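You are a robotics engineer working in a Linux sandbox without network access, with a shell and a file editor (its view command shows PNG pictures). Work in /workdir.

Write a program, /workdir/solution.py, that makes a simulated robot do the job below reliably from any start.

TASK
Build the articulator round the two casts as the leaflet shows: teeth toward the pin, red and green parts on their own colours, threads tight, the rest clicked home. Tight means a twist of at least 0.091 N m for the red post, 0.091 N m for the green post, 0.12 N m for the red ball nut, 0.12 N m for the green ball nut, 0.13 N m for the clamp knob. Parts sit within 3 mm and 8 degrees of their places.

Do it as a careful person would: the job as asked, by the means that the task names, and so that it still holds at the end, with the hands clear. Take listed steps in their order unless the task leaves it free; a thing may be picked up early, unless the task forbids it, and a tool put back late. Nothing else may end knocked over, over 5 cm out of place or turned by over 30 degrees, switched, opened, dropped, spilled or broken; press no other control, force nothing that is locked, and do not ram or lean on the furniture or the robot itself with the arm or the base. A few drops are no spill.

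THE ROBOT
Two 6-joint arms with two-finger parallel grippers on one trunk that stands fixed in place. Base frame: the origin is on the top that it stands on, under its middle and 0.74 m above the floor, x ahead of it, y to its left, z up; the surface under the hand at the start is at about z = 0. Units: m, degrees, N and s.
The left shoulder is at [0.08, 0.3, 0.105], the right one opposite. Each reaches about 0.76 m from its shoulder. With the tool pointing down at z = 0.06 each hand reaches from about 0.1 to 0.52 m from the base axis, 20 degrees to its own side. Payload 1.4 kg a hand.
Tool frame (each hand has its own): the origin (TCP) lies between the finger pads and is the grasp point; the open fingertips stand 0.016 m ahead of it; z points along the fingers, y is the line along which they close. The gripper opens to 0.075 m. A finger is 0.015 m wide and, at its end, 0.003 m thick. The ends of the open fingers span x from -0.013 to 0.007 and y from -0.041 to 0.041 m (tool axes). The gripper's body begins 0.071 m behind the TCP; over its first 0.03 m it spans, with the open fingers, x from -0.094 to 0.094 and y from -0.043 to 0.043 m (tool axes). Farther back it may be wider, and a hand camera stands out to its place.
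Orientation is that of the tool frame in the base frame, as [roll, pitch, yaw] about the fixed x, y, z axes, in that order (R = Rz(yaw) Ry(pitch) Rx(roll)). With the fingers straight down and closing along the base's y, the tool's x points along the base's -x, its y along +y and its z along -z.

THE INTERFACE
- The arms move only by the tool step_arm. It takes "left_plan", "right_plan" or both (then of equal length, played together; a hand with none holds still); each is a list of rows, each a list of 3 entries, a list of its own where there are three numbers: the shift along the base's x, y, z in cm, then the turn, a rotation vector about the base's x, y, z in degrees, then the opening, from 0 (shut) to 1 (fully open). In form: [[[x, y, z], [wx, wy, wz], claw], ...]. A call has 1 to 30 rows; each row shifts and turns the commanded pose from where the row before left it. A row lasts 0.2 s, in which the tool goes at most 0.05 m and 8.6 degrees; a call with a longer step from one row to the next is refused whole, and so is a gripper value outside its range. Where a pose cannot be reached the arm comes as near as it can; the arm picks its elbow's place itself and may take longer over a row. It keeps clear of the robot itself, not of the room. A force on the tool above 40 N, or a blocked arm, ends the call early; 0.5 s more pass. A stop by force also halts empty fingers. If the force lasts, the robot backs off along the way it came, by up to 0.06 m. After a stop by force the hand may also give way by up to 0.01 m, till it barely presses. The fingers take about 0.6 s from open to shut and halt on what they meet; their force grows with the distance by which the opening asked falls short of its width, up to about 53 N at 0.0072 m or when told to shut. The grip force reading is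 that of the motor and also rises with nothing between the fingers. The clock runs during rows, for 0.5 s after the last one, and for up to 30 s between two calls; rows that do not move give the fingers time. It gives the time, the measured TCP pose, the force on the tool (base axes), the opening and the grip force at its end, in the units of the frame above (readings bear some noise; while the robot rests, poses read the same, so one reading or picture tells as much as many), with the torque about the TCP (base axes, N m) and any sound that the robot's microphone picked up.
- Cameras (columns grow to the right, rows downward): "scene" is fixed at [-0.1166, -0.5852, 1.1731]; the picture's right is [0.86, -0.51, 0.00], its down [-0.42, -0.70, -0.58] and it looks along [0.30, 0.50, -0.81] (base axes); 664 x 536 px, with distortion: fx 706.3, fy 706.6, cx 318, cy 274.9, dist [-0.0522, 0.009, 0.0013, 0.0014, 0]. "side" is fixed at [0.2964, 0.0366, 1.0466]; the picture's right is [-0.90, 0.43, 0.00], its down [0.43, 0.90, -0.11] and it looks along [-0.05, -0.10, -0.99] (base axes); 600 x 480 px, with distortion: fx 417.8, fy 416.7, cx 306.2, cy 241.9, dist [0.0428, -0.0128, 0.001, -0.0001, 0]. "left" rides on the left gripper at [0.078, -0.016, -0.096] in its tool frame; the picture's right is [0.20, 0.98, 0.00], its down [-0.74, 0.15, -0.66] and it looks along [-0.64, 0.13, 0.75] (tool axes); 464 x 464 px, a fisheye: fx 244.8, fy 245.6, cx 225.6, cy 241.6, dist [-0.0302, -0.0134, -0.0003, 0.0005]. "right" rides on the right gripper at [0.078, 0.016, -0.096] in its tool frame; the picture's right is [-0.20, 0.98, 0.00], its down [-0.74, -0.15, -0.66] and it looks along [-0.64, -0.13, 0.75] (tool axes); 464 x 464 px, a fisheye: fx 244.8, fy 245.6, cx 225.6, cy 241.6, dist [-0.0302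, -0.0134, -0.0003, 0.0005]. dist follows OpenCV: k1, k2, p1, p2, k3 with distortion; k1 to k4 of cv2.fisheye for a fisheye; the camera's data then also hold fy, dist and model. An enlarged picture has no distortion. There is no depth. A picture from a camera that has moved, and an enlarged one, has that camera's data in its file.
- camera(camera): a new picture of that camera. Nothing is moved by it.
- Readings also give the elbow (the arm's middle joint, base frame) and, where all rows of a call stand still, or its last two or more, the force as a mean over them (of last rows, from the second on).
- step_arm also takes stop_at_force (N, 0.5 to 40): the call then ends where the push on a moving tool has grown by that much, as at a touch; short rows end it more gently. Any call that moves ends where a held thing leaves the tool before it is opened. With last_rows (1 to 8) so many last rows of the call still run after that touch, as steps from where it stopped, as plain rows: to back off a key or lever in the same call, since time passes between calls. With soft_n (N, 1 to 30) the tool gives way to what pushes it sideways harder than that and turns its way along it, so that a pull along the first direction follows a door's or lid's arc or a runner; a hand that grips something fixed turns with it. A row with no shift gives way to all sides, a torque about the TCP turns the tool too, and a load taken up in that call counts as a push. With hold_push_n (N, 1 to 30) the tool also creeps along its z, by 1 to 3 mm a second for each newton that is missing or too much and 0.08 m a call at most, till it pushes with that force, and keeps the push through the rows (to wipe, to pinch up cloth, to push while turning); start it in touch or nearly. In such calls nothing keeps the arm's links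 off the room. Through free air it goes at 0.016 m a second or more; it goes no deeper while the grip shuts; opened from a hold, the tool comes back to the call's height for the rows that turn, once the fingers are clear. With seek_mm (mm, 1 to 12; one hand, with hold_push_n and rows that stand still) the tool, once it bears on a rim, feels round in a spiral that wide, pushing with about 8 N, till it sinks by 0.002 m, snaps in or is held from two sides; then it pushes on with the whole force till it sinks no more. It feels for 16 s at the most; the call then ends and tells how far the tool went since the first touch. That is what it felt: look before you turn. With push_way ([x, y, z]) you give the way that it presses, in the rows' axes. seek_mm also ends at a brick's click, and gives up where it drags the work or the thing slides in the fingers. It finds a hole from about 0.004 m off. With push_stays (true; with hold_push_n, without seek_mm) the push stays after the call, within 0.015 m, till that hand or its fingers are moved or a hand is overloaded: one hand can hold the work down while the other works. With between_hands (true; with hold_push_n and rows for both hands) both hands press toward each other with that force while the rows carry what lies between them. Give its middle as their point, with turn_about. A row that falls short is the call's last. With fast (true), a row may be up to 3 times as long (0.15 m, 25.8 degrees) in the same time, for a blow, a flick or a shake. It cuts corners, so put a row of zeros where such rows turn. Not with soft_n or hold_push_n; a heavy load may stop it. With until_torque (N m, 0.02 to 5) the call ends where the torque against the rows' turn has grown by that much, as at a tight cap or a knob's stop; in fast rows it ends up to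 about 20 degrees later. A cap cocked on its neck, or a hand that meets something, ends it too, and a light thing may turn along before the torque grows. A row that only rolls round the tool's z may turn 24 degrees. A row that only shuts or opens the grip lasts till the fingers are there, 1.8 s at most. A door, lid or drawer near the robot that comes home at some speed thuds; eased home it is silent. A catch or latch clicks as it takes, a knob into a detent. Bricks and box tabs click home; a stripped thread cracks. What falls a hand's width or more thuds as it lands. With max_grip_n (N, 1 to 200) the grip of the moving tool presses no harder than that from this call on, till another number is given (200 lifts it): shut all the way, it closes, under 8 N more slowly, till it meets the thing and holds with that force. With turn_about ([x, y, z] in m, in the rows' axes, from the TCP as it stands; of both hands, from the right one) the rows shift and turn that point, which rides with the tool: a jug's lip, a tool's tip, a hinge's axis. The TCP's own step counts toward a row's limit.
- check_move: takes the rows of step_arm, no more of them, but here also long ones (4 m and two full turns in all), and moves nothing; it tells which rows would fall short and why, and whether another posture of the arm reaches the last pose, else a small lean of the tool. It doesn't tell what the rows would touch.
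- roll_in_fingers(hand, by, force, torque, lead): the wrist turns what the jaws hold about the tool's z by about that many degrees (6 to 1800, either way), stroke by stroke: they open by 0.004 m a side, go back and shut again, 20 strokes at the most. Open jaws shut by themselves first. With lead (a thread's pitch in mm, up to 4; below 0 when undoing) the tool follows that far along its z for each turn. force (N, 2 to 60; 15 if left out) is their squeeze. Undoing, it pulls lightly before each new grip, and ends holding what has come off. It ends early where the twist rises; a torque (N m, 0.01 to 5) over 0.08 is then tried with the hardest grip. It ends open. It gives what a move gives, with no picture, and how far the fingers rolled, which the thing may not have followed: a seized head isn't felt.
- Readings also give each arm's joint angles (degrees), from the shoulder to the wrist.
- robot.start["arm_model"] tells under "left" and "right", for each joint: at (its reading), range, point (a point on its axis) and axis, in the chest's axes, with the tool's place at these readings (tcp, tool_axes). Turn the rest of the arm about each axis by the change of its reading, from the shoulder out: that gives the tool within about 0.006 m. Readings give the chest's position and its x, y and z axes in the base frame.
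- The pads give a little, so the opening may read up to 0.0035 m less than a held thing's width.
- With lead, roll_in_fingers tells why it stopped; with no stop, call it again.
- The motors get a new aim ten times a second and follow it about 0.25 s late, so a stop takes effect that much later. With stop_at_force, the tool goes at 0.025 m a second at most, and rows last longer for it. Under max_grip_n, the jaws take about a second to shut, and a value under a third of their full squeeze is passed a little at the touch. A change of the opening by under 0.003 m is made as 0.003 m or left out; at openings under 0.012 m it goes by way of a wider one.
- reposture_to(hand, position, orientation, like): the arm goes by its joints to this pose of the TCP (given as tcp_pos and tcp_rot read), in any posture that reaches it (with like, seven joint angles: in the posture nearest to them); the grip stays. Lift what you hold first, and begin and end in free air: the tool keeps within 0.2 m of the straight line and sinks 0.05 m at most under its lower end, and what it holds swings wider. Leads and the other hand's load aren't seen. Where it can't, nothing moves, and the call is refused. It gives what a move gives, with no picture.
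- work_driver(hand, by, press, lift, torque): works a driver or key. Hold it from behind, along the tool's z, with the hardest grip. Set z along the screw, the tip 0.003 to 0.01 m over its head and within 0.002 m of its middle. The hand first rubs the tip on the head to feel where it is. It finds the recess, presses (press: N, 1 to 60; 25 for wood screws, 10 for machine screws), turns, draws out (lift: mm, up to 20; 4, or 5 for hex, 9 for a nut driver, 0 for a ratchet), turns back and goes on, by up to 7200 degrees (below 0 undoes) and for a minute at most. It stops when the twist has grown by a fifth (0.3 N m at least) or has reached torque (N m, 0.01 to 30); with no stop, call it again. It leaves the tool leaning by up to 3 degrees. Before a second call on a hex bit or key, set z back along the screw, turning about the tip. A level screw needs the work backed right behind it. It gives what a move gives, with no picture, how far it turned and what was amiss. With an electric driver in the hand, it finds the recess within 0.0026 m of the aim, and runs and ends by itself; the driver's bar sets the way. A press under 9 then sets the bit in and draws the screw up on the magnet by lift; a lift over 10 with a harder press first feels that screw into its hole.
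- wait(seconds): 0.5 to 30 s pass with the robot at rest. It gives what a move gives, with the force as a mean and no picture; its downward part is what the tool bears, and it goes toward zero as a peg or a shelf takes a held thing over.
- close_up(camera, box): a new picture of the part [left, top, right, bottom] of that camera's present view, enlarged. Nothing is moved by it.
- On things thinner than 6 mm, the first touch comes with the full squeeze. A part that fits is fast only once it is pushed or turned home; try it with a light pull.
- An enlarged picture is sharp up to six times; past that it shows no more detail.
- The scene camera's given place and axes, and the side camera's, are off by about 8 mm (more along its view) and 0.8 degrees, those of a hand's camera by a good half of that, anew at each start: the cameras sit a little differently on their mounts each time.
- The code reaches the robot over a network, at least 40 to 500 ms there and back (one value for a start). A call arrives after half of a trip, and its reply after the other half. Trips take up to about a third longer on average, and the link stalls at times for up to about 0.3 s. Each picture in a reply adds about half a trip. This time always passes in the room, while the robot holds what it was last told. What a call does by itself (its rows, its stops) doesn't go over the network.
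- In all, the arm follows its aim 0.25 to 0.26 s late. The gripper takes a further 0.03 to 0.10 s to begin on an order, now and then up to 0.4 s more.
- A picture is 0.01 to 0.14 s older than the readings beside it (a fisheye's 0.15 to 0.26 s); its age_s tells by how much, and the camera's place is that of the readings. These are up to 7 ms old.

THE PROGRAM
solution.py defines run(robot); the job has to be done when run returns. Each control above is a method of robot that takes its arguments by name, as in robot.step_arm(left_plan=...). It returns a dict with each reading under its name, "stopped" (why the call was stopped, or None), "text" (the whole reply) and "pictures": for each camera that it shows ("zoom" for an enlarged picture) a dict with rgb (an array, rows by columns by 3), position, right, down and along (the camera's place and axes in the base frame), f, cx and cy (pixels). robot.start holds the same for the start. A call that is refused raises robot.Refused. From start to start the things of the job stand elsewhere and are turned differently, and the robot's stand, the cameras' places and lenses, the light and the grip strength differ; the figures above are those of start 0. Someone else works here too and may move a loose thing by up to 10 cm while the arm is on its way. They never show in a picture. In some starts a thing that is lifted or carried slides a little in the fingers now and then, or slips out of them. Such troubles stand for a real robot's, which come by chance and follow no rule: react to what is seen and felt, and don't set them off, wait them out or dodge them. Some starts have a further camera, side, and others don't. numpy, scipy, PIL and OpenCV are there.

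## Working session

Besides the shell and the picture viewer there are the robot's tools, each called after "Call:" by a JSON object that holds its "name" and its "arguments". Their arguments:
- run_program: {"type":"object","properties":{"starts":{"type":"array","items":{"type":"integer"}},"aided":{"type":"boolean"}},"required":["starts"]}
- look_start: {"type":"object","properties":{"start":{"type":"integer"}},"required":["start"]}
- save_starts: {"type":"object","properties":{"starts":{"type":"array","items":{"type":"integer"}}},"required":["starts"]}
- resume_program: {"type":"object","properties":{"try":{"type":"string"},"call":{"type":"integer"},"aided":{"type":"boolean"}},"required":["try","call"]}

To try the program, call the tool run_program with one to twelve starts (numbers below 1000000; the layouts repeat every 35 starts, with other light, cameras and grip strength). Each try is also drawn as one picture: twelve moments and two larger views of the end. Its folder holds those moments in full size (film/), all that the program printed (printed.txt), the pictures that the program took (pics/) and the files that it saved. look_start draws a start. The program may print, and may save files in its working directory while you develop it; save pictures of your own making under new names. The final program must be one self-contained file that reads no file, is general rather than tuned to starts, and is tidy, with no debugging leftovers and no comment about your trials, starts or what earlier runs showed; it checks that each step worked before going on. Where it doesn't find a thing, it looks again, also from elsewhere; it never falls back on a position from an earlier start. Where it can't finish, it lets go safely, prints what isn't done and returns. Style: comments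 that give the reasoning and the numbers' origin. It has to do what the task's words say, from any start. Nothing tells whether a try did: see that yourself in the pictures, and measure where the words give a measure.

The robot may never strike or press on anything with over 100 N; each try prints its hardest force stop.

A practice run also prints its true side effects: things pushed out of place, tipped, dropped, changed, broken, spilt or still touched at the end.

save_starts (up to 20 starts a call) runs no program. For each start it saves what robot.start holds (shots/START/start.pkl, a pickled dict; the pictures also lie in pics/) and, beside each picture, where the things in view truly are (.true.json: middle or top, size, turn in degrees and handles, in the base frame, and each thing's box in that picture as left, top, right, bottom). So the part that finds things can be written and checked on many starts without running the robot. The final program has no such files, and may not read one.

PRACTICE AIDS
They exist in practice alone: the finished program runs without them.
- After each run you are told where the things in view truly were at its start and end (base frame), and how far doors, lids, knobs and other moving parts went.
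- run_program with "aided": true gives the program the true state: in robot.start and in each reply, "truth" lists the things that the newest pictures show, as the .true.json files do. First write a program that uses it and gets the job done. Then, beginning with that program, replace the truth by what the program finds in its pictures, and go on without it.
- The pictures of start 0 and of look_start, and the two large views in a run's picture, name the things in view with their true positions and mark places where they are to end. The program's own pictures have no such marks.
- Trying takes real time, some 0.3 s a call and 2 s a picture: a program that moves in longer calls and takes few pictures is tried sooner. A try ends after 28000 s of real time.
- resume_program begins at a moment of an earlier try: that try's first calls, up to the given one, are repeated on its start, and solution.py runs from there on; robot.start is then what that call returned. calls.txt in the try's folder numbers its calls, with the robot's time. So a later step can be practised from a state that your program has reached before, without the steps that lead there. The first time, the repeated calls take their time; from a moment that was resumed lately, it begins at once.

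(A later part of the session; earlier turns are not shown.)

Call:
{"name": "run_program", "arguments": {"starts": [51,54,58,59,60,61,62,65,67,42], "aided": true}}

```text
start 51: the program ran to its end; ended at 3580 s after 2413 calls; force stops 0; side effects: none; picture: runs/037_start51/film.png
truly, at the start (base frame, m): lower articulator frame middle [0.259, 0.14, 0.014], turned -91.0 degrees; black mounting plate middle [0.3, 0.022, 0.007], turned -104.0 degrees; yellow lower cast middle [0.154, 0.301, 0.017], turned -98.0 degrees; blue upper cast middle [0.302, -0.107, 0.021], turned -88.0 degrees; orange mounting plate middle [0.1, -0.035, 0.015], turned -116.0 degrees; cross bar middle [0.426, 0.164, 0.004], turned 35.0 degrees; upper articulator frame middle [0.403, 0.3, 0.01], turned -90.0 degrees; guide pin middle [0.414, -0.154, 0.061], turned -90.0 degrees; pin table middle [0.218, -0.054, 0.005], turned 104.0 degrees; red post middle [0.414, 0.014, 0.05], turned -90.0 degrees; green post middle [0.414, -0.028, 0.05], turned -90.0 degrees; red ball nut middle [0.466, -0.108, 0.009], turned -12.0 degrees; green ball nut middle [0.214, -0.181, 0.009], turned -87.0 degrees; clamp knob middle [0.317, -0.034, 0.007], turned 82.0 degrees; joint cap middle [0.539, -0.198, 0.006], turned 43.0 degrees; joint cap middle [0.481, -0.016, 0.006], turned -100.0 degrees
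truly, at the end (base frame, m): lower articulator frame middle [0.26, 0.14, 0.014], turned -91.0 degrees; black mounting plate middle [0.265, 0.141, 0.023], turned -92.0 degrees; yellow lower cast middle [0.264, 0.141, 0.041], turned -93.0 degrees; blue upper cast middle [0.263, 0.143, 0.078], turned -97.0 degrees; orange mounting plate middle [0.262, 0.145, 0.109], turned -98.0 degrees; cross bar middle [0.321, 0.14, 0.082], turned -91.0 degrees; upper articulator frame middle [0.259, 0.147, 0.112], turned -96.0 degrees; guide pin middle [0.199, 0.15, 0.077], turned -34.0 degrees; pin table middle [0.201, 0.142, 0.021], turned -141.0 degrees; red post middle [0.322, 0.189, 0.056], turned 44.0 degrees; green post middle [0.32, 0.089, 0.056], turned -92.0 degrees; red ball nut middle [0.322, 0.189, 0.098], turned -116.0 degrees; green ball nut middle [0.32, 0.089, 0.098], turned -173.0 degrees; clamp knob middle [0.317, -0.034, 0.007], turned 82.0 degrees; joint cap middle [0.539, -0.198, 0.006], turned 43.0 degrees; joint cap middle [0.481, -0.016, 0.006], turned -100.0 degrees
734 red ball nut, attempt 1: the red ball nut is not where it was
2167 guide pin, attempt 1: the guide pin does not sit on its pegs
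2196 guide pin, attempt 2: the guide pin is not where it was
2563 guide pin, attempt 3: no hand can take the guide pin
2990 guide pin, attempt 4: the guide pin is not where it was
3001 guide pin, attempt 5: no hand can take the guide pin
3574 guide pin, attempt 6: the guide pin is nowhere to be seen
FAIL guide pin core.Setback: the guide pin could not be fitted

start 54: the program ran to its end; ended at 3015 s after 2118 calls; force stops 0; side effects: none; picture: runs/037_start54/film.png
truly, at the start (base frame, m): lower articulator frame middle [0.253, -0.261, 0.014], turned -79.0 degrees; black mounting plate middle [0.217, -0.126, 0.007], turned 79.0 degrees; yellow lower cast middle [0.094, -0.123, 0.017], turned -52.0 degrees; blue upper cast middle [0.284, -0.461, 0.021], turned -140.0 degrees; orange mounting plate middle [0.107, -0.457, 0.015], turned -90.0 degrees; cross bar middle [0.442, -0.306, 0.004], turned -9.0 degrees; upper articulator frame middle [0.393, -0.082, 0.01], turned -89.0 degrees; guide pin middle [0.414, -0.554, 0.061], turned -90.0 degrees; pin table middle [0.27, -0.085, 0.005], turned 70.0 degrees; red post middle [0.414, -0.386, 0.05], turned -90.0 degrees; green post middle [0.414, -0.428, 0.05], turned -90.0 degrees; red ball nut middle [0.499, -0.319, 0.017], turned 77.0 degrees; green ball nut middle [0.228, -0.587, 0.009], turned -7.0 degrees; clamp knob middle [0.416, -0.204, 0.007], turned -164.0 degrees; joint cap middle [0.498, -0.394, 0.006], turned -14.0 degrees; joint cap middle [0.476, -0.439, 0.006], turned 85.0 degrees
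truly, at the end (base frame, m): lower articulator frame middle [0.256, -0.271, 0.014], turned -93.0 degrees; black mounting plate middle [0.261, -0.271, 0.023], turned 87.0 degrees; yellow lower cast middle [0.26, -0.271, 0.041], turned -94.0 degrees; blue upper cast middle [0.26, -0.271, 0.077], turned -96.0 degrees; orange mounting plate middle [0.261, -0.271, 0.108], turned -98.0 degrees; cross bar middle [0.317, -0.273, 0.082], turned 87.0 degrees; upper articulator frame middle [0.259, -0.27, 0.111], turned -93.0 degrees; guide pin middle [0.197, -0.267, 0.078], turned -54.0 degrees; pin table middle [0.197, -0.268, 0.021], turned -19.0 degrees; red post middle [0.319, -0.223, 0.056], turned -171.0 degrees; green post middle [0.315, -0.323, 0.056], turned 169.0 degrees; red ball nut middle [0.319, -0.223, 0.098], turned 124.0 degrees; clamp knob middle [0.261, -0.271, 0.121], turned -157.0 degrees; joint cap middle [0.315, -0.323, 0.119], turned -18.0 degrees; joint cap middle [0.32, -0.223, 0.119], turned -88.0 degrees; rest rod middle [0.307, -0.273, 0.135], turned -141.0 degrees
1465 green ball nut, attempt 1: the fingers have missed the green ball nut
1543 green ball nut, attempt 2: the fingers have missed the green ball nut
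1621 green ball nut, attempt 3: the fingers have missed the green ball nut
1701 green ball nut, attempt 4: the fingers have missed the green ball nut
1917 pin table, attempt 1: the pin table is not where it was
1965 pin table, attempt 2: the pin table is not in the fingers

start 58: the program ran to its end; ended at 2656 s after 2027 calls; force stops 0; side effects: none; picture: runs/037_start58/film.png
truly, at the start (base frame, m): lower articulator frame middle [0.25, 0.126, 0.014], turned -4.0 degrees; black mounting plate middle [0.196, 0.252, 0.007], turned 89.0 degrees; yellow lower cast middle [0.295, 0.277, 0.017], turned -159.0 degrees; blue upper cast middle [0.142, -0.051, 0.021], turned 2.0 degrees; orange mounting plate middle [0.241, -0.036, 0.015], turned 8.0 degrees; cross bar middle [0.453, 0.062, 0.004], turned -174.0 degrees; upper articulator frame middle [0.433, 0.27, 0.01], turned -92.0 degrees; guide pin middle [0.407, -0.159, 0.061], turned -88.0 degrees; pin table middle [0.232, -0.117, 0.005], turned 52.0 degrees; red post middle [0.401, 0.008, 0.05], turned -88.0 degrees; green post middle [0.402, -0.034, 0.05], turned -88.0 degrees; red ball nut middle [0.494, 0.06, 0.017], turned 66.0 degrees; green ball nut middle [0.41, 0.174, 0.009], turned 25.0 degrees; clamp knob middle [0.496, 0.012, 0.007], turned -68.0 degrees; joint cap middle [0.417, 0.109, 0.006], turned 12.0 degrees; joint cap middle [0.362, 0.11, 0.006], turned 83.0 degrees
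truly, at the end (base frame, m): lower articulator frame middle [0.249, 0.126, 0.014], turned -3.0 degrees; black mounting plate middle [0.249, 0.131, 0.023], turned -4.0 degrees; yellow lower cast middle [0.25, 0.131, 0.041], turned -5.0 degrees; blue upper cast middle [0.249, 0.131, 0.077], turned -7.0 degrees; orange mounting plate middle [0.25, 0.131, 0.108], turned -8.0 degrees; cross bar middle [0.252, 0.187, 0.082], turned 176.0 degrees; upper articulator frame middle [0.249, 0.129, 0.111], turned -3.0 degrees; guide pin middle [0.245, 0.067, 0.078], turned -41.0 degrees; pin table middle [0.246, 0.068, 0.021], turned 177.0 degrees; red post middle [0.202, 0.19, 0.056], turned -176.0 degrees; green post middle [0.302, 0.185, 0.056], turned -74.0 degrees; red ball nut middle [0.202, 0.19, 0.098], turned -167.0 degrees; green ball nut middle [0.302, 0.185, 0.098], turned -146.0 degrees; clamp knob middle [0.25, 0.131, 0.121], turned -110.0 degrees; joint cap middle [0.202, 0.19, 0.119], turned -93.0 degrees; joint cap middle [0.302, 0.184, 0.119], turned 83.0 degrees
1833 upper frame, attempt 1: the upper frame is not in the fingers

start 59: the program did not end by itself; ended at 1942 s after 1358 calls; force stops 0; side effects: ar plate top is still touched; picture: runs/037_start59/film.png
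truly, at the start (base frame, m): lower articulator frame middle [0.21, 0.077, 0.014], turned -102.0 degrees; black mounting plate middle [0.054, 0.137, 0.007], turned 94.0 degrees; yellow lower cast middle [0.185, 0.206, 0.017], turned 166.0 degrees; blue upper cast middle [0.112, -0.111, 0.021], turned 178.0 degrees; orange mounting plate middle [0.234, -0.071, 0.015], turned 69.0 degrees; cross bar middle [0.444, -0.13, 0.004], turned 88.0 degrees; upper articulator frame middle [0.328, 0.239, 0.01], turned -87.0 degrees; guide pin middle [0.364, -0.204, 0.061], turned -90.0 degrees; pin table middle [0.361, 0.12, 0.005], turned 156.0 degrees; red post middle [0.364, -0.036, 0.05], turned -90.0 degrees; green post middle [0.364, -0.078, 0.05], turned -90.0 degrees; red ball nut middle [0.435, -0.18, 0.017], turned 34.0 degrees; green ball nut middle [0.401, -0.129, 0.009], turned 164.0 degrees; clamp knob middle [0.164, -0.214, 0.007], turned -1.0 degrees; joint cap middle [0.444, 0.016, 0.006], turned 173.0 degrees; joint cap middle [0.217, -0.221, 0.006], turned -85.0 degrees
truly, at the end (base frame, m): lower articulator frame middle [0.212, 0.077, 0.014], turned -102.0 degrees; black mounting plate middle [0.217, 0.076, 0.023], turned -102.0 degrees; yellow lower cast middle [0.217, 0.077, 0.041], turned -102.0 degrees; blue upper cast middle [0.217, 0.077, 0.077], turned -102.0 degrees; orange mounting plate middle [0.216, 0.076, 0.125], turned -103.0 degrees; cross bar middle [0.271, 0.065, 0.082], turned 78.0 degrees; upper articulator frame middle [0.328, 0.239, 0.01], turned -87.0 degrees; guide pin middle [0.364, -0.203, 0.061], turned -90.0 degrees; pin table middle [0.154, 0.09, 0.021], turned 7.0 degrees; red post middle [0.282, 0.113, 0.056], turned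 30.0 degrees; green post middle [0.261, 0.015, 0.056], turned 73.0 degrees; red ball nut middle [0.282, 0.113, 0.098], turned 35.0 degrees; green ball nut middle [0.261, 0.015, 0.098], turned -69.0 degrees; clamp knob middle [0.164, -0.214, 0.007], turned -1.0 degrees; joint cap middle [0.444, 0.016, 0.006], turned 173.0 degrees; joint cap middle [0.217, -0.221, 0.006], turned -85.0 degrees

start 60: the program ran to its end; ended at 2690 s after 2072 calls; force stops 0; side effects: none; picture: runs/037_start60/film.png
truly, at the start (base frame, m): lower articulator frame middle [0.3, 0.23, 0.014], turned -90.0 degrees; black mounting plate middle [0.168, 0.29, 0.007], turned 103.0 degrees; yellow lower cast middle [0.155, 0.473, 0.017], turned 69.0 degrees; blue upper cast middle [0.277, -0.009, 0.021], turned -178.0 degrees; orange mounting plate middle [0.089, 0.106, 0.015], turned 49.0 degrees; cross bar middle [0.491, 0.243, 0.004], turned 86.0 degrees; upper articulator frame middle [0.375, 0.395, 0.01], turned -84.0 degrees; guide pin middle [0.392, -0.053, 0.061], turned -94.0 degrees; pin table middle [0.437, 0.272, 0.005], turned -177.0 degrees; red post middle [0.404, 0.115, 0.05], turned -94.0 degrees; green post middle [0.401, 0.073, 0.05], turned -94.0 degrees; red ball nut middle [0.215, 0.122, 0.009], turned -49.0 degrees; green ball nut middle [0.195, 0.169, 0.009], turned 40.0 degrees; clamp knob middle [0.454, 0.136, 0.007], turned 61.0 degrees; joint cap middle [0.091, 0.005, 0.006], turned -146.0 degrees; joint cap middle [0.344, 0.009, 0.016], turned 68.0 degrees
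truly, at the end (base frame, m): lower articulator frame middle [0.302, 0.232, 0.014], turned -93.0 degrees; black mounting plate middle [0.307, 0.232, 0.023], turned -94.0 degrees; yellow lower cast middle [0.307, 0.232, 0.041], turned -95.0 degrees; blue upper cast middle [0.307, 0.232, 0.077], turned -96.0 degrees; orange mounting plate middle [0.307, 0.231, 0.108], turned -98.0 degrees; cross bar middle [0.363, 0.229, 0.082], turned -93.0 degrees; upper articulator frame middle [0.305, 0.232, 0.111], turned -94.0 degrees; guide pin middle [0.243, 0.236, 0.078], turned -53.0 degrees; pin table middle [0.243, 0.235, 0.021], turned -180.0 degrees; red post middle [0.366, 0.278, 0.056], turned 76.0 degrees; green post middle [0.36, 0.179, 0.056], turned -90.0 degrees; red ball nut middle [0.366, 0.278, 0.098], turned 110.0 degrees; green ball nut middle [0.36, 0.179, 0.098], turned -140.0 degrees; clamp knob middle [0.307, 0.231, 0.121], turned -29.0 degrees; joint cap middle [0.366, 0.278, 0.119], turned -68.0 degrees; joint cap middle [0.36, 0.178, 0.119], turned 77.0 degrees

start 61: the program ran to its end; ended at 3022 s after 2120 calls; force stops 0; side effects: none; picture: runs/037_start61/film.png
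truly, at the start (base frame, m): lower articulator frame middle [0.302, 0.132, 0.014], turned -101.0 degrees; black mounting plate middle [0.387, 0.452, 0.007], turned -61.0 degrees; yellow lower cast middle [0.154, 0.338, 0.017], turned -96.0 degrees; blue upper cast middle [0.575, -0.19, 0.021], turned 155.0 degrees; orange mounting plate middle [0.219, 0.004, 0.015], turned -155.0 degrees; cross bar middle [0.427, 0.116, 0.004], turned -87.0 degrees; upper articulator frame middle [0.403, 0.3, 0.01], turned -90.0 degrees; guide pin middle [0.414, -0.154, 0.061], turned -90.0 degrees; pin table middle [0.292, -0.057, 0.005], turned 18.0 degrees; red post middle [0.414, 0.014, 0.05], turned -90.0 degrees; green post middle [0.414, -0.028, 0.05], turned -90.0 degrees; red ball nut middle [0.493, 0.179, 0.009], turned 115.0 degrees; green ball nut middle [0.471, -0.036, 0.009], turned 132.0 degrees; clamp knob middle [0.429, -0.108, 0.017], turned -6.0 degrees; joint cap middle [0.221, -0.067, 0.006], turned 136.0 degrees; joint cap middle [0.127, -0.073, 0.006], turned 146.0 degrees
truly, at the end (base frame, m): lower articulator frame middle [0.302, 0.132, 0.014], turned -101.0 degrees; black mounting plate middle [0.307, 0.131, 0.023], turned 78.0 degrees; yellow lower cast middle [0.307, 0.131, 0.041], turned -103.0 degrees; blue upper cast middle [0.307, 0.131, 0.077], turned -104.0 degrees; orange mounting plate middle [0.308, 0.131, 0.108], turned -104.0 degrees; cross bar middle [0.361, 0.12, 0.082], turned 79.0 degrees; upper articulator frame middle [0.305, 0.132, 0.111], turned -102.0 degrees; guide pin middle [0.244, 0.144, 0.078], turned -43.0 degrees; pin table middle [0.244, 0.143, 0.021], turned -108.0 degrees; red post middle [0.372, 0.169, 0.056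], turned -74.0 degrees; green post middle [0.352, 0.071, 0.056], turned 106.0 degrees; green ball nut middle [0.352, 0.071, 0.098], turned -75.0 degrees; clamp knob middle [0.308, 0.131, 0.121], turned -16.0 degrees; joint cap middle [0.372, 0.169, 0.119], turned -176.0 degrees; joint cap middle [0.352, 0.071, 0.119], turned -27.0 degrees; rest rod middle [0.353, 0.122, 0.135], turned -134.0 degrees
812 red ball nut, attempt 1: the red ball nut is not where it was
1748 lower cast, attempt 1: the arm was stopped
2576 clamp knob, attempt 1: the fingers have missed the clamp knob

start 62: the program ran to its end; ended at 2925 s after 2099 calls; force stops 0; side effects: none; picture: runs/037_start62/film.png
truly, at the start (base frame, m): lower articulator frame middle [0.339, 0.03, 0.014], turned -94.0 degrees; black mounting plate middle [0.094, 0.16, 0.007], turned 177.0 degrees; yellow lower cast middle [0.167, 0.07, 0.017], turned -166.0 degrees; blue upper cast middle [0.563, -0.303, 0.021], turned 103.0 degrees; orange mounting plate middle [0.285, -0.263, 0.015], turned -94.0 degrees; cross bar middle [0.47, 0.055, 0.004], turned 113.0 degrees; upper articulator frame middle [0.392, 0.202, 0.01], turned -88.0 degrees; guide pin middle [0.398, -0.258, 0.061], turned -93.0 degrees; pin table middle [0.24, 0.168, 0.005], turned 94.0 degrees; red post middle [0.406, -0.091, 0.05], turned -93.0 degrees; green post middle [0.404, -0.132, 0.05], turned -93.0 degrees; red ball nut middle [0.287, 0.183, 0.009], turned 172.0 degrees; green ball nut middle [0.242, -0.093, 0.009], turned -65.0 degrees; clamp knob middle [0.196, -0.1, 0.007], turned -56.0 degrees; joint cap middle [0.337, -0.067, 0.011], turned 124.0 degrees; joint cap middle [0.465, -0.061, 0.006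], turned -36.0 degrees
truly, at the end (base frame, m): lower articulator frame middle [0.356, 0.054, 0.014], turned -120.0 degrees; black mounting plate middle [0.36, 0.052, 0.023], turned 60.0 degrees; yellow lower cast middle [0.359, 0.053, 0.041], turned -119.0 degrees; blue upper cast middle [0.359, 0.053, 0.077], turned -119.0 degrees; orange mounting plate middle [0.36, 0.053, 0.108], turned -119.0 degrees; cross bar middle [0.409, 0.024, 0.082], turned 60.0 degrees; upper articulator frame middle [0.358, 0.053, 0.111], turned -120.0 degrees; guide pin middle [0.304, 0.084, 0.078], turned -45.0 degrees; pin table middle [0.304, 0.083, 0.021], turned -26.0 degrees; red post middle [0.433, 0.067, 0.056], turned -89.0 degrees; green post middle [0.384, -0.02, 0.056], turned 110.0 degrees; red ball nut middle [0.433, 0.067, 0.098], turned 50.0 degrees; green ball nut middle [0.384, -0.02, 0.098], turned -119.0 degrees; clamp knob middle [0.36, 0.053, 0.121], turned 174.0 degrees; joint cap middle [0.384, -0.019, 0.119], turned 107.0 degrees; joint cap middle [0.434, 0.068, 0.119], turned -66.0 degrees
1769 upper cast, attempt 1: the upper cast is not where it was

start 65: the program ran to its end; ended at 2940 s after 1979 calls; force stops 0; side effects: none; picture: runs/037_start65/film.png
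truly, at the start (base frame, m): lower articulator frame middle [0.303, 0.222, 0.014], turned -87.0 degrees; black mounting plate middle [0.23, 0.431, 0.007], turned -69.0 degrees; yellow lower cast middle [0.143, 0.442, 0.017], turned -80.0 degrees; blue upper cast middle [0.095, 0.091, 0.021], turned 154.0 degrees; orange mounting plate middle [0.18, 0.138, 0.015], turned 2.0 degrees; cross bar middle [0.449, 0.28, 0.004], turned 106.0 degrees; upper articulator frame middle [0.397, 0.445, 0.01], turned -90.0 degrees; guide pin middle [0.396, -0.062, 0.061], turned -91.0 degrees; pin table middle [0.569, -0.029, 0.005], turned 59.0 degrees; red post middle [0.399, 0.106, 0.05], turned -91.0 degrees; green post middle [0.398, 0.064, 0.05], turned -91.0 degrees; red ball nut middle [0.285, 0.074, 0.009], turned 129.0 degrees; green ball nut middle [0.461, 0.024, 0.009], turned 107.0 degrees; clamp knob middle [0.173, -0.003, 0.007], turned -145.0 degrees; joint cap middle [0.488, 0.091, 0.006], turned -135.0 degrees; joint cap middle [0.141, 0.199, 0.006], turned 43.0 degrees
truly, at the end (base frame, m): lower articulator frame middle [0.305, 0.224, 0.014], turned -89.0 degrees; black mounting plate middle [0.31, 0.224, 0.023], turned 90.0 degrees; yellow lower cast middle [0.31, 0.224, 0.041], turned -91.0 degrees; blue upper cast middle [0.31, 0.224, 0.077], turned -92.0 degrees; orange mounting plate middle [0.31, 0.224, 0.108], turned -94.0 degrees; cross bar middle [0.366, 0.225, 0.082], turned 91.0 degrees; upper articulator frame middle [0.308, 0.225, 0.111], turned -90.0 degrees; guide pin middle [0.246, 0.224, 0.078], turned -68.0 degrees; pin table middle [0.246, 0.223, 0.021], turned 75.0 degrees; red post middle [0.365, 0.275, 0.056], turned 74.0 degrees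; green post middle [0.367, 0.175, 0.056], turned -86.0 degrees; red ball nut middle [0.365, 0.275, 0.098], turned 94.0 degrees; green ball nut middle [0.367, 0.175, 0.098], turned -140.0 degrees; clamp knob middle [0.31, 0.224, 0.121], turned -128.0 degrees; joint cap middle [0.488, 0.091, 0.006], turned -135.0 degrees; joint cap middle [0.141, 0.199, 0.006], turned 43.0 degrees
2658 support pin, attempt 1: the support pin is not in the fingers
2707 support pin, attempt 2: no hand can take the support pin
2761 support pin, attempt 3: the support pin is not where it was
2820 support pin, attempt 4: the support pin is not where it was
2878 support pin, attempt 5: the support pin is not where it was
2933 support pin, attempt 6: the support pin is not where it was
FAIL support pin core.Setback: the support pin could not be fitted

start 67: the program did not end by itself; ended at 1841 s after 1137 calls; force stops 0; side effects: ar plate low is still touched; picture: runs/037_start67/film.png
truly, at the start (base frame, m): lower articulator frame middle [0.3, -0.27, 0.014], turned -90.0 degrees; black mounting plate middle [0.072, -0.113, 0.007], turned 69.0 degrees; yellow lower cast middle [0.124, 0.012, 0.017], turned -109.0 degrees; blue upper cast middle [0.271, -0.514, 0.021], turned 91.0 degrees; orange mounting plate middle [0.199, -0.418, 0.015], turned -88.0 degrees; cross bar middle [0.453, -0.331, 0.004], turned -3.0 degrees; upper articulator frame middle [0.373, -0.093, 0.01], turned -82.0 degrees; guide pin middle [0.414, -0.554, 0.061], turned -90.0 degrees; pin table middle [0.134, -0.256, 0.005], turned -23.0 degrees; red post middle [0.414, -0.386, 0.05], turned -90.0 degrees; green post middle [0.414, -0.428, 0.05], turned -90.0 degrees; red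 ball nut middle [0.312, -0.378, 0.009], turned 151.0 degrees; green ball nut middle [0.407, -0.349, 0.009], turned -110.0 degrees; clamp knob middle [0.481, -0.492, 0.007], turned 112.0 degrees; joint cap middle [0.268, -0.428, 0.006], turned 63.0 degrees; joint cap middle [0.443, -0.274, 0.006], turned -102.0 degrees
truly, at the end (base frame, m): lower articulator frame middle [0.301, -0.27, 0.014], turned -90.0 degrees; black mounting plate middle [0.304, -0.272, 0.04], turned -90.0 degrees; yellow lower cast middle [0.124, 0.012, 0.017], turned -109.0 degrees; blue upper cast middle [0.271, -0.514, 0.021], turned 91.0 degrees; orange mounting plate middle [0.199, -0.418, 0.015], turned -88.0 degrees; cross bar middle [0.362, -0.269, 0.082], turned 91.0 degrees; upper articulator frame middle [0.373, -0.093, 0.01], turned -82.0 degrees; guide pin middle [0.414, -0.554, 0.061], turned -90.0 degrees; pin table middle [0.134, -0.256, 0.005], turned -23.0 degrees; red post middle [0.362, -0.22, 0.056], turned -159.0 degrees; green post middle [0.363, -0.32, 0.056], turned 180.0 degrees; red ball nut middle [0.362, -0.22, 0.098], turned 129.0 degrees; green ball nut middle [0.363, -0.32, 0.098], turned -136.0 degrees; clamp knob middle [0.481, -0.492, 0.007], turned 112.0 degrees; joint cap middle [0.268, -0.428, 0.006], turned 63.0 degrees; joint cap middle [0.443, -0.274, 0.006], turned -102.0 degrees
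1732 black plate, attempt 1: the black plate is not in the fingers
1785 black plate, attempt 2: the black plate is not in the fingers

start 42: the program ran to its end; ended at 2980 s after 2317 calls; force stops 0; side effects: none; picture: runs/037_start42/film.png
truly, at the start (base frame, m): lower articulator frame middle [0.287, 0.219, 0.014], turned -92.0 degrees; black mounting plate middle [0.158, 0.287, 0.007], turned 108.0 degrees; yellow lower cast middle [0.112, 0.438, 0.017], turned 41.0 degrees; blue upper cast middle [0.142, 0.079, 0.021], turned 5.0 degrees; orange mounting plate middle [0.276, 0.05, 0.015], turned -45.0 degrees; cross bar middle [0.415, 0.217, 0.004], turned -93.0 degrees; upper articulator frame middle [0.393, 0.402, 0.01], turned -93.0 degrees; guide pin middle [0.414, -0.054, 0.061], turned -90.0 degrees; pin table middle [0.474, 0.009, 0.005], turned -3.0 degrees; red post middle [0.414, 0.114, 0.05], turned -90.0 degrees; green post middle [0.414, 0.072, 0.05], turned -90.0 degrees; red ball nut middle [0.389, 0.211, 0.012], turned 152.0 degrees; green ball nut middle [0.211, -0.077, 0.009], turned -126.0 degrees; clamp knob middle [0.495, 0.275, 0.007], turned -168.0 degrees; joint cap middle [0.391, 0.013, 0.016], turned -179.0 degrees; joint cap middle [0.496, 0.146, 0.006], turned -38.0 degrees
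truly, at the end (base frame, m): lower articulator frame middle [0.288, 0.22, 0.014], turned -91.0 degrees; black mounting plate middle [0.293, 0.22, 0.023], turned -92.0 degrees; yellow lower cast middle [0.292, 0.22, 0.041], turned -93.0 degrees; blue upper cast middle [0.292, 0.22, 0.077], turned -94.0 degrees; orange mounting plate middle [0.293, 0.219, 0.108], turned -95.0 degrees; cross bar middle [0.348, 0.217, 0.082], turned -92.0 degrees; upper articulator frame middle [0.29, 0.22, 0.111], turned -92.0 degrees; guide pin middle [0.228, 0.222, 0.078], turned -48.0 degrees; pin table middle [0.229, 0.221, 0.021], turned -147.0 degrees; red post middle [0.35, 0.268, 0.056], turned -176.0 degrees; green post middle [0.347, 0.168, 0.056], turned 54.0 degrees; red ball nut middle [0.35, 0.268, 0.098], turned 82.0 degrees; green ball nut middle [0.347, 0.168, 0.098], turned -134.0 degrees; clamp knob middle [0.293, 0.219, 0.121], turned -45.0 degrees; joint cap middle [0.35, 0.268, 0.119], turned -149.0 degrees; joint cap middle [0.347, 0.168, 0.119], turned 157.0 degrees
656 cross bar, attempt 1: the cross bar is not where it was
750 red ball nut, attempt 1: the red ball nut is not where it was
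1496 black plate, attempt 1: the arm was stopped
1518 black plate, attempt 2: the arm was stopped
```

```bash
cd /workdir; for s in 51 54 58 59 60 61 62 65 67 42; do echo $s $(tail -1 runs/037_start$s/log.txt | cut -c1-150); done; tail -3 runs/037_start59/printed.txt; ls runs/037_start59 | head -30; dmesg 2>/dev/null | tail -5; tail -3 tmp/mem.log; pgrep -fa "free|sleep" | head; cat /sys/fs/cgroup/memory.max /sys/fs/cgroup/memory.events 2>/dev/null
```

```text
51 3580.1 END cpu 320 rss 2212
54 3014.8 END cpu 220 rss 2220
58 2656.1 END cpu 228 rss 2200
59 1939.3 see_articulator = left True yaw -101.2
60 2689.9 END cpu 231 rss 2197
61 3022.0 END cpu 241 rss 2213
62 2925.2 END cpu 219 rss 2214
65 2939.7 END cpu 230 rss 2209
67 1836.5 see_articulator = right True yaw -91.2
42 2980.1 END cpu 244 rss 2182
calls.txt
ck_01.pkl
ck_02.pkl
ck_03.pkl
ck_04.pkl
ck_05.pkl
ck_06.pkl
ck_07.pkl
ck_08.pkl
ck_09.pkl
ck_10.pkl
film
film.png
log.txt
obs.pkl
ov
pics
printed.txt
sends.pkl
solution.py
01:40 398
01:40 391
01:41 384
6 [kworker/R-kvfree_rcu_reclaim]
38 [kworker/R-bpf_arena_free]
15024 sleep 30
```

```bash
cd /workdir; cat dev/lg.sh; W=170 dev/lg.sh 037_start51 1930 2200 | head -90
```

```text
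#!/bin/bash
# lg.sh RUN FROM TO [all]: the log between two times, without the plain lines
awk -v a=$2 -v b=$3 '$1+0>=a && $1+0<=b' /workdir/runs/$1/log.txt | if [ -z "$4" ]; then grep -v "see#.*[0-9] $\|creep\|CHECKP"; else cat; fi | sed 's/  */ /g' | cut -c1-${W:-170}
1935.7 see_articulator = right True yaw -91.4
1935.7 see_seat = [1 1] h 17.4 off [-2.1 -1.8] sd [1.5 1.4 0.2] tilt 0.7
1935.7 witnesses = ['right', 'left'] eye [-170.5 -155.0 -7.5] q[ 65 -23 158 -27 19 53]
1935.7 see_seat = [2 2] h 17.4 off [-0.9 -0.7] sd [0.1 0.1 0.1] tilt 0.7
1939.6 see_seat = [2 2] h 8.0 off [-0.5 -0.2] sd [0.1 0.1 0.1] tilt 0.5
1943.8 see_seat = [2 2] h 8.1 off [-0.5 -1.2] sd [0.1 0.1 0.1] tilt 0.3
1947.9 see_seat = [2 2] h 8.0 off [0.2 -0.1] sd [0.1 0.1 0.1] tilt 0.4
1947.9 close_in = J2 0.72 rest [-0.1 0.1 0.0] tilt 0.4 p[268.2 144.1 116.4] F[-0.8 -0.5 -2.1] Mz0.05 w64.1
1951.1 sink = p[268.8 143.7 108.5] F[-4.6 2.1 2.8] Mz0.10 w64.1
1951.1 see_seat = [2 2] h 0.8 off [0.2 -0.3] sd [0.1 0.1 0.1] tilt 2.0
1957.5 TRUE orange plate rel [-0.1 -1.0 108.0] yaw 0 tilt 0 z [93.0 123.0] frame [260.0 140.0] -91.0
1957.5 see_seat = [2 2] h 0.5 off [0.6 -0.4] sd [0.1 0.1 0.1] tilt 0.4
1957.5 check_seat = h 1.3
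1966.0 TRUE orange plate rel [-0.1 -1.0 108.0] yaw 0 tilt 0 z [93.0 123.0] frame [260.0 140.0] -91.0
1966.0 ===== upper frame
1966.0 plan upper frame left final=True tilt 15>15 take[-0.0 15.4 5.1] q[ 0 19 106 40 0 0]>[-35 -4 108 63 -8 -33] 0.1s
1969.7 travel = left p[419.6 302.5 56.0] F[0.6 -1.1 3.4] Mz0.11 w50.0
1969.7 pick upper frame
1975.4 close_in = J2 0.86 rest [0.1 0.7 0.0] tilt 0.7 p[421.5 301.3 25.7] F[1.3 0.2 -0.1] Mz0.01 w50.0
1981.0 mate upper frame
1984.4 travel = left p[276.6 145.1 164.7] F[6.0 -2.6 0.7] Mz-0.09 w39.5
1984.4 see_articulator = left True yaw -90.9
1997.3 see_articulator = right True yaw -90.8
1997.3 see_seat = [1 1] h 31.4 off [-2.1 -0.1] sd [0.6 1.5 0.3] tilt 0.9
1997.3 witnesses = ['right', 'left'] eye [-52.7 -252.4 31.4] q[ 25 4 135 -23 -62 54]
1997.3 see_seat = [2 2] h 31.4 off [-2.0 0.4] sd [0.2 0.2 0.1] tilt 0.8
2001.1 see_seat = [2 2] h 26.2 off [-0.8 -0.8] sd [0.2 0.2 0.1] tilt 0.5
2006.5 see_seat = [2 2] h 25.5 off [-0.8 0.2] sd [0.2 0.2 0.1] tilt 0.8
2009.5 see_seat = [2 2] h 25.5 off [-0.5 -0.1] sd [0.2 0.2 0.1] tilt 0.7
2009.5 close_in = J2 0.85 rest [0.2 0.2 -0.0] tilt 0.3 p[278.3 143.2 146.1] F[-0.4 -0.1 -2.0] Mz0.07 w39.5
2013.3 sink = p[279.7 142.0 133.3] F[-1.3 1.3 -1.5] Mz0.05 w39.5
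2013.3 see_seat = [2 2] h 13.3 off [-0.0 -0.4] sd [0.2 0.2 0.1] tilt 3.6
2016.1 see_seat = [2 2] h 13.4 off [0.2 -0.4] sd [0.2 0.2 0.1] tilt 0.5
2021.4 see_seat = [2 2] h 13.4 off [-0.7 0.2] sd [0.2 0.2 0.1] tilt 0.6
2027.8 see_seat = [2 2] h 13.6 off [-0.3 0.7] sd [0.2 0.2 0.1] tilt 0.6
2034.2 see_seat = [2 2] h 13.6 off [-0.2 0.7] sd [0.2 0.2 0.1] tilt 0.6
2040.5 see_seat = [2 2] h 13.6 off [-0.1 0.7] sd [0.2 0.2 0.1] tilt 0.5
2040.5 close_in = J2 1.12 rest [-0.0 -0.6 0.0] tilt 0.1 p[278.6 143.7 134.2] F[0.1 -0.8 -1.8] Mz0.02 w39.5
2044.1 sink = p[279.6 142.7 123.4] F[-2.7 0.1 2.1] Mz0.10 w39.5
2044.1 see_seat = [2 2] h 3.0 off [0.5 0.4] sd [0.2 0.1 0.1] tilt 2.8
2050.3 TRUE upper frame rel [-0.0 -3.0 111.0] yaw 0 tilt 0 z [100.0 121.0] frame [260.0 140.0] -91.0
2050.3 see_seat = [2 2] h 0.0 off [0.5 0.1] sd [0.1 0.1 0.1] tilt 0.3
2050.3 check_seat = h 0.5
2058.6 TRUE upper frame rel [-0.0 -3.0 111.0] yaw 0 tilt 0 z [100.0 121.0] frame [260.0 140.0] -91.0
2058.6 ===== guide pin
2058.6 plan guide pin right final=True tilt 30>30 take[2.6 0.8 91.2] q[ 23 7 102 41 3 6]>[73 25 75 50 4 7] 0.5s
2070.1 travel = right p[408.7 -150.1 151.9] F[-0.2 -1.4 3.2] Mz0.12 w23.6
2070.1 pick guide pin
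2080.7 close_in = J2 0.42 rest [0.1 -0.6 -0.0] tilt 0.6 p[412.0 -152.1 117.6] F[0.6 -0.2 -0.8] Mz0.02 w23.6
2086.8 mate guide pin
2090.9 travel = right p[195.6 142.2 234.1] F[-0.1 -0.7 2.0] Mz0.02 w12.5
2090.9 see_articulator = right True yaw -91.0
2094.9 witnesses = ['left', 'right', 'scene', 'side'] eye [-138.7 385.0 201.9] q[95 7 61 81 0 0]
2094.9 see_seat = [3 3] h 92.5 off [-3.2 -3.8] sd [0.3 0.4 0.5] tilt 2.3
2098.2 see_seat = [3 3] h 88.0 off [-1.6 0.8] sd [0.3 0.4 0.5] tilt 1.4
2101.7 see#566 sc guide pin - su0.1 d[-0.1 -0.1 0.2] 0.4 REJ
2101.7 see#568 si guide pin - su0.6 d[-0.3 -0.7 0.8] 1.0 REJ
2101.7 see_seat = [1 3] h 97.1 off [0.4 1.2] sd [0.6 0.9 1.1] tilt 0.3
2105.1 see#572 sc guide pin - su0.0 d[-0.0 -0.0 0.0] 0.0 REJ
2105.1 see#574 si guide pin - su0.3 d[0.2 0.4 -0.4] 0.2 REJ
2105.1 see_seat = [1 3] h 97.8 off [-0.8 -2.8] sd [0.7 1.1 1.4] tilt 0.7
2109.6 see#578 sc guide pin - su0.4 d[0.3 0.5 -0.9] 0.2 REJ
2109.6 see#580 si guide pin - su0.3 d[-0.0 -0.3 0.5] 1.4 REJ
2109.6 see_seat = [1 3] h 101.2 off [0.9 2.8] sd [0.8 1.3 1.6] tilt 0.5
2113.1 see#584 sc guide pin - su0.2 d[-0.1 -0.1 0.2] 0.6 REJ
2113.1 see#586 si guide pin - su0.4 d[-0.3 -0.6 0.8] 1.4 REJ
2113.1 see_seat = [1 3] h 101.3 off [-0.3 -0.9] sd [0.9 1.4 1.8] tilt 1.7
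2113.1 close_in = J2 1.73 rest [0.1 0.2 0.0] tilt 1.5 p[199.2 134.8 231.4] F[-2.4 -7.0 -6.4] Mz0.02 w12.5
2117.0 sink = p[201.7 142.0 199.2] F[-0.9 -4.0 -1.1] Mz-0.07 w12.5
2117.0 see#590 sc guide pin - su0.0 d[-0.0 -0.0 0.0] 0.0 REJ
2117.0 see#592 si guide pin - su0.6 d[-0.4 -0.6 0.5] 3.5 REJ
2117.0 see_seat = [1 3] h 69.9 off [0.5 0.0] sd [1.0 1.7 2.3] tilt 5.5
2120.5 see#596 sc guide pin - su0.0 d[0.0 0.0 0.0] 0.0 REJ
2120.5 see#598 si guide pin - su0.0 d[0.0 0.0 0.0] 0.0 REJ
2120.5 see_seat = [1 3] h 57.7 off [1.1 1.0] sd [1.1 1.8 2.2] tilt 1.5
2123.8 see#602 sc guide pin - su0.0 d[0.0 0.0 0.0] 0.0 REJ
2123.8 see#604 si guide pin - su0.0 d[0.0 0.0 0.0] 0.0 REJ
2123.8 see_seat = [1 3] h 36.6 off [1.9 2.6] sd [1.2 1.9 2.2] tilt 0.4
2127.2 see#608 sc guide pin - su0.0 d[0.0 0.0 0.0] 0.0 REJ
2127.2 see#610 si guide pin - su0.0 d[0.0 0.0 0.0] 0.0 REJ
2127.2 see_seat = [1 3] h 34.6 off [3.1 6.1] sd [1.3 2.1 2.2] tilt 1.9
2130.8 see#614 sc guide pin - su0.0 d[0.0 0.0 0.0] 0.0 REJ
2130.8 see#616 si guide pin - su0.0 d[0.0 0.0 0.0] 0.0 REJ
2130.8 see_seat = [1 3] h 31.7 off [8.2 16.5] sd [1.5 2.3 2.3] tilt 6.1
2134.3 see#620 sc guide pin - su0.0 d[0.0 0.0 0.0] 0.0 REJ
2134.3 see#622 si guide pin - su0.0 d[0.0 0.0 0.0] 0.0 REJ
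2134.3 see_seat = [1 3] h 31.4 off [3.9 13.7] sd [1.5 2.4 2.4] tilt 3.4
2137.7 see#626 sc guide pin - su0.0 d[0.0 0.0 0.0] 0.0 REJ
2137.7 see#628 si guide pin - su0.0 d[0.0 0.0 0.0] 0.0 REJ
2137.7 see_seat = [1 3] h 31.1 off [3.7 14.6] sd [1.5 2.5 2.4] tilt 4.4
```

```bash
cd /workdir; grep -h END runs/032_*/log.txt runs/033_*/log.txt | head -20; awk '$1>="00:11" && $1<="01:42"' tmp/mem.log | tail -185 | awk '{printf "%s:%s ",$1,$2} END{print ""}' | cut -c1-2500; ls -la --time-style=full-iso runs/037_start*/log.txt | awk '{print $7,$9}'
```

```text
2846.8 END cpu 326 rss 1704
4172.3 END cpu 409 rss 1708
3567.6 END cpu 314 rss 2245
3499.7 END cpu 279 rss 2209
1900.0 END cpu 150 rss 1666
2934.7 END cpu 291 rss 1700
1306.6 END cpu 124 rss 1662
2362.0 END cpu 169 rss 1477
3140.0 END cpu 360 rss 2207
2508.2 END cpu 284 rss 1755
2018.2 END cpu 185 rss 1659
00:11:414 00:11:684 00:12:1432 00:12:1514 00:13:1561 00:13:1557 00:14:1545 00:14:1558 00:15:1729 00:15:1998 00:16:2066 00:16:2146 00:17:2137 00:17:2164 00:18:2173 00:18:2169 00:19:2122 00:19:2142 00:20:2180 00:20:2186 00:21:2161 00:21:2178 00:22:2201 00:22:2224 00:23:2156 00:23:2328 00:24:2251 00:24:2170 00:25:2130 00:25:2159 00:26:2107 00:26:2127 00:27:2153 00:27:2148 00:28:2151 00:28:2150 00:29:2146 00:29:2148 00:30:2147 00:30:2146 00:31:2147 00:31:2148 00:32:2160 00:32:2152 00:33:2191 00:33:2214 00:34:2165 00:34:2147 00:35:2126 00:35:2117 00:36:2101 00:36:2103 00:37:2106 00:37:2109 00:38:2114 00:38:2112 00:39:2111 00:39:2112 00:40:2131 00:40:2144 00:41:2151 00:41:2222 00:42:2264 00:42:2262 00:43:2272 00:43:2243 00:44:2246 00:44:2299 00:45:2241 00:45:2244 00:46:2255 00:46:2270 00:47:2259 00:47:2128 00:48:2063 00:48:1855 00:49:1908 00:49:1876 00:50:1884 00:50:1879 00:51:1919 00:51:2039 00:52:1926 00:52:1915 00:53:1920 00:53:1941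 00:54:1925 00:54:1946 00:55:1952 00:55:1951 00:56:1897 00:56:1885 00:57:1888 00:57:1906 00:58:1920 00:58:2789 00:59:1914 00:59:1898 01:00:1896 01:00:1860 01:01:1875 01:01:1918 01:02:1888 01:02:1888 01:03:1889 01:03:1923 01:04:1911 01:04:1911 01:05:1910 01:05:1911 01:06:1905 01:06:1904 01:07:1905 01:07:1909 01:08:1903 01:08:1906 01:09:1907 01:09:1906 01:10:1909 01:10:1906 01:11:1906 01:11:1906 01:12:1910 01:12:1888 01:13:1880 01:13:1683 01:14:1684 01:14:1712 01:15:1689 01:15:1702 01:16:1754 01:16:1685 01:17:1679 01:17:1744 01:18:1735 01:18:1733 01:19:1724 01:19:1728 01:20:1797 01:20:1740 01:21:1558 01:21:1374 01:22:1360 01:22:1182 01:23:1172 01:23:1154 01:24:1152 01:24:980 01:25:973 01:25:967 01:26:960 01:26:958 01:27:960 01:27:783 01:28:784 01:28:778 01:29:776 01:29:581 01:30:576 01:30:567 01:31:569 01:31:576 01:32:546 01:32:543 01:33:539 01:33:544 01:34:545 01:34:374 01:35:373 01:35:411 01:36:639 01:36:406 01:37:410 01:37:405 01:38:399 01:38:400 01:39:388 01:39:390 01:40:398 01:40:391 01:41:384 01:41:388 
01:24:22.056817922 runs/037_start42/log.txt
01:13:32.248794172 runs/037_start51/log.txt
01:27:23.400824550 runs/037_start54/log.txt
01:20:57.488810446 runs/037_start58/log.txt
00:48:37.677415041 runs/037_start59/log.txt
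01:21:43.065233672 runs/037_start60/log.txt
01:29:21.136828853 runs/037_start61/log.txt
01:34:40.452840524 runs/037_start62/log.txt
01:22:18.328813400 runs/037_start65/log.txt
00:47:28.929856378 runs/037_start67/log.txt
```

```bash
cd /workdir; ls; wc -l src/*; free -m; ps aux | head -20
```

```text
dev
pics
runs
shots
solution.py
src
start0
tmp
    22 src/00_head.py
    71 src/10_geom.py
    91 src/20_kin.py
    71 src/22_hand.py
   165 src/30_shape.py
   157 src/32_parts.py
   172 src/36_belief.py
   118 src/38_kit.py
   313 src/40_view.py
    59 src/44_camera.py
   233 src/50_arm.py
   140 src/60_find.py
   122 src/62_room.py
   228 src/64_bench.py
   315 src/66_plan.py
   167 src/70_hands.py
   279 src/74_fit.py
   206 src/80_job.py
  2929 total
               total        used        free      shared  buff/cache   available
Mem:            3984         388        3582          13         276        3596
Swap:              0           0           0
USER       PID %CPU %MEM    VSZ   RSS TTY      STAT START   TIME COMMAND
root         1  0.3  0.3  67220 15116 ?        S<Ll Dec30   5:23 /process_api --firecracker-init --addr 0.0.0.0:2024 --max-ws-buffer-size 32768 --block-local-connections --log-vsock-port 5002 --control-vsock-port 5001 --listen-vsock-port 2024 --tcp-readiness-only --auth-required
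root         2  0.0  0.0      0     0 ?        S    Dec30   0:00 [kthreadd]
root         3  0.0  0.0      0     0 ?        S    Dec30   0:00 [pool_workqueue_release]
root         4  0.0  0.0      0     0 ?        I<   Dec30   0:00 [kworker/R-rcu_gp]
root         5  0.0  0.0      0     0 ?        I<   Dec30   0:00 [kworker/R-sync_wq]
root         6  0.0  0.0      0     0 ?        I<   Dec30   0:00 [kworker/R-kvfree_rcu_reclaim]
root         7  0.0  0.0      0     0 ?        I<   Dec30   0:00 [kworker/R-slub_flushwq]
root         8  0.0  0.0      0     0 ?        I<   Dec30   0:00 [kworker/R-netns]
root        10  0.0  0.0      0     0 ?        I<   Dec30   0:00 [kworker/0:0H-kblockd]
root        13  0.0  0.0      0     0 ?        I<   Dec30   0:00 [kworker/R-mm_percpu_wq]
root        14  0.0  0.0      0     0 ?        S    Dec30   0:00 [ksoftirqd/0]
root        15  0.0  0.0      0     0 ?        I    Dec30   0:08 [rcu_preempt]
root        16  0.0  0.0      0     0 ?        S    Dec30   0:00 [rcu_exp_par_gp_kthread_worker/0]
root        17  0.0  0.0      0     0 ?        S    Dec30   0:00 [rcu_exp_gp_kthread_worker]
root        18  0.0  0.0      0     0 ?        S    Dec30   0:00 [migration/0]
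root        19  0.0  0.0      0     0 ?        I<   Dec30   0:00 [kworker/R-vmap_drain]
root        20  0.0  0.0      0     0 ?        I<   Dec30   0:00 [kworker/R-vmap_drain_helpers]
root        21  0.0  0.0      0     0 ?        S    Dec30   0:00 [cpuhp/0]
root        22  0.0  0.0      0     0 ?        S    Dec30   0:00 [cpuhp/1]
```

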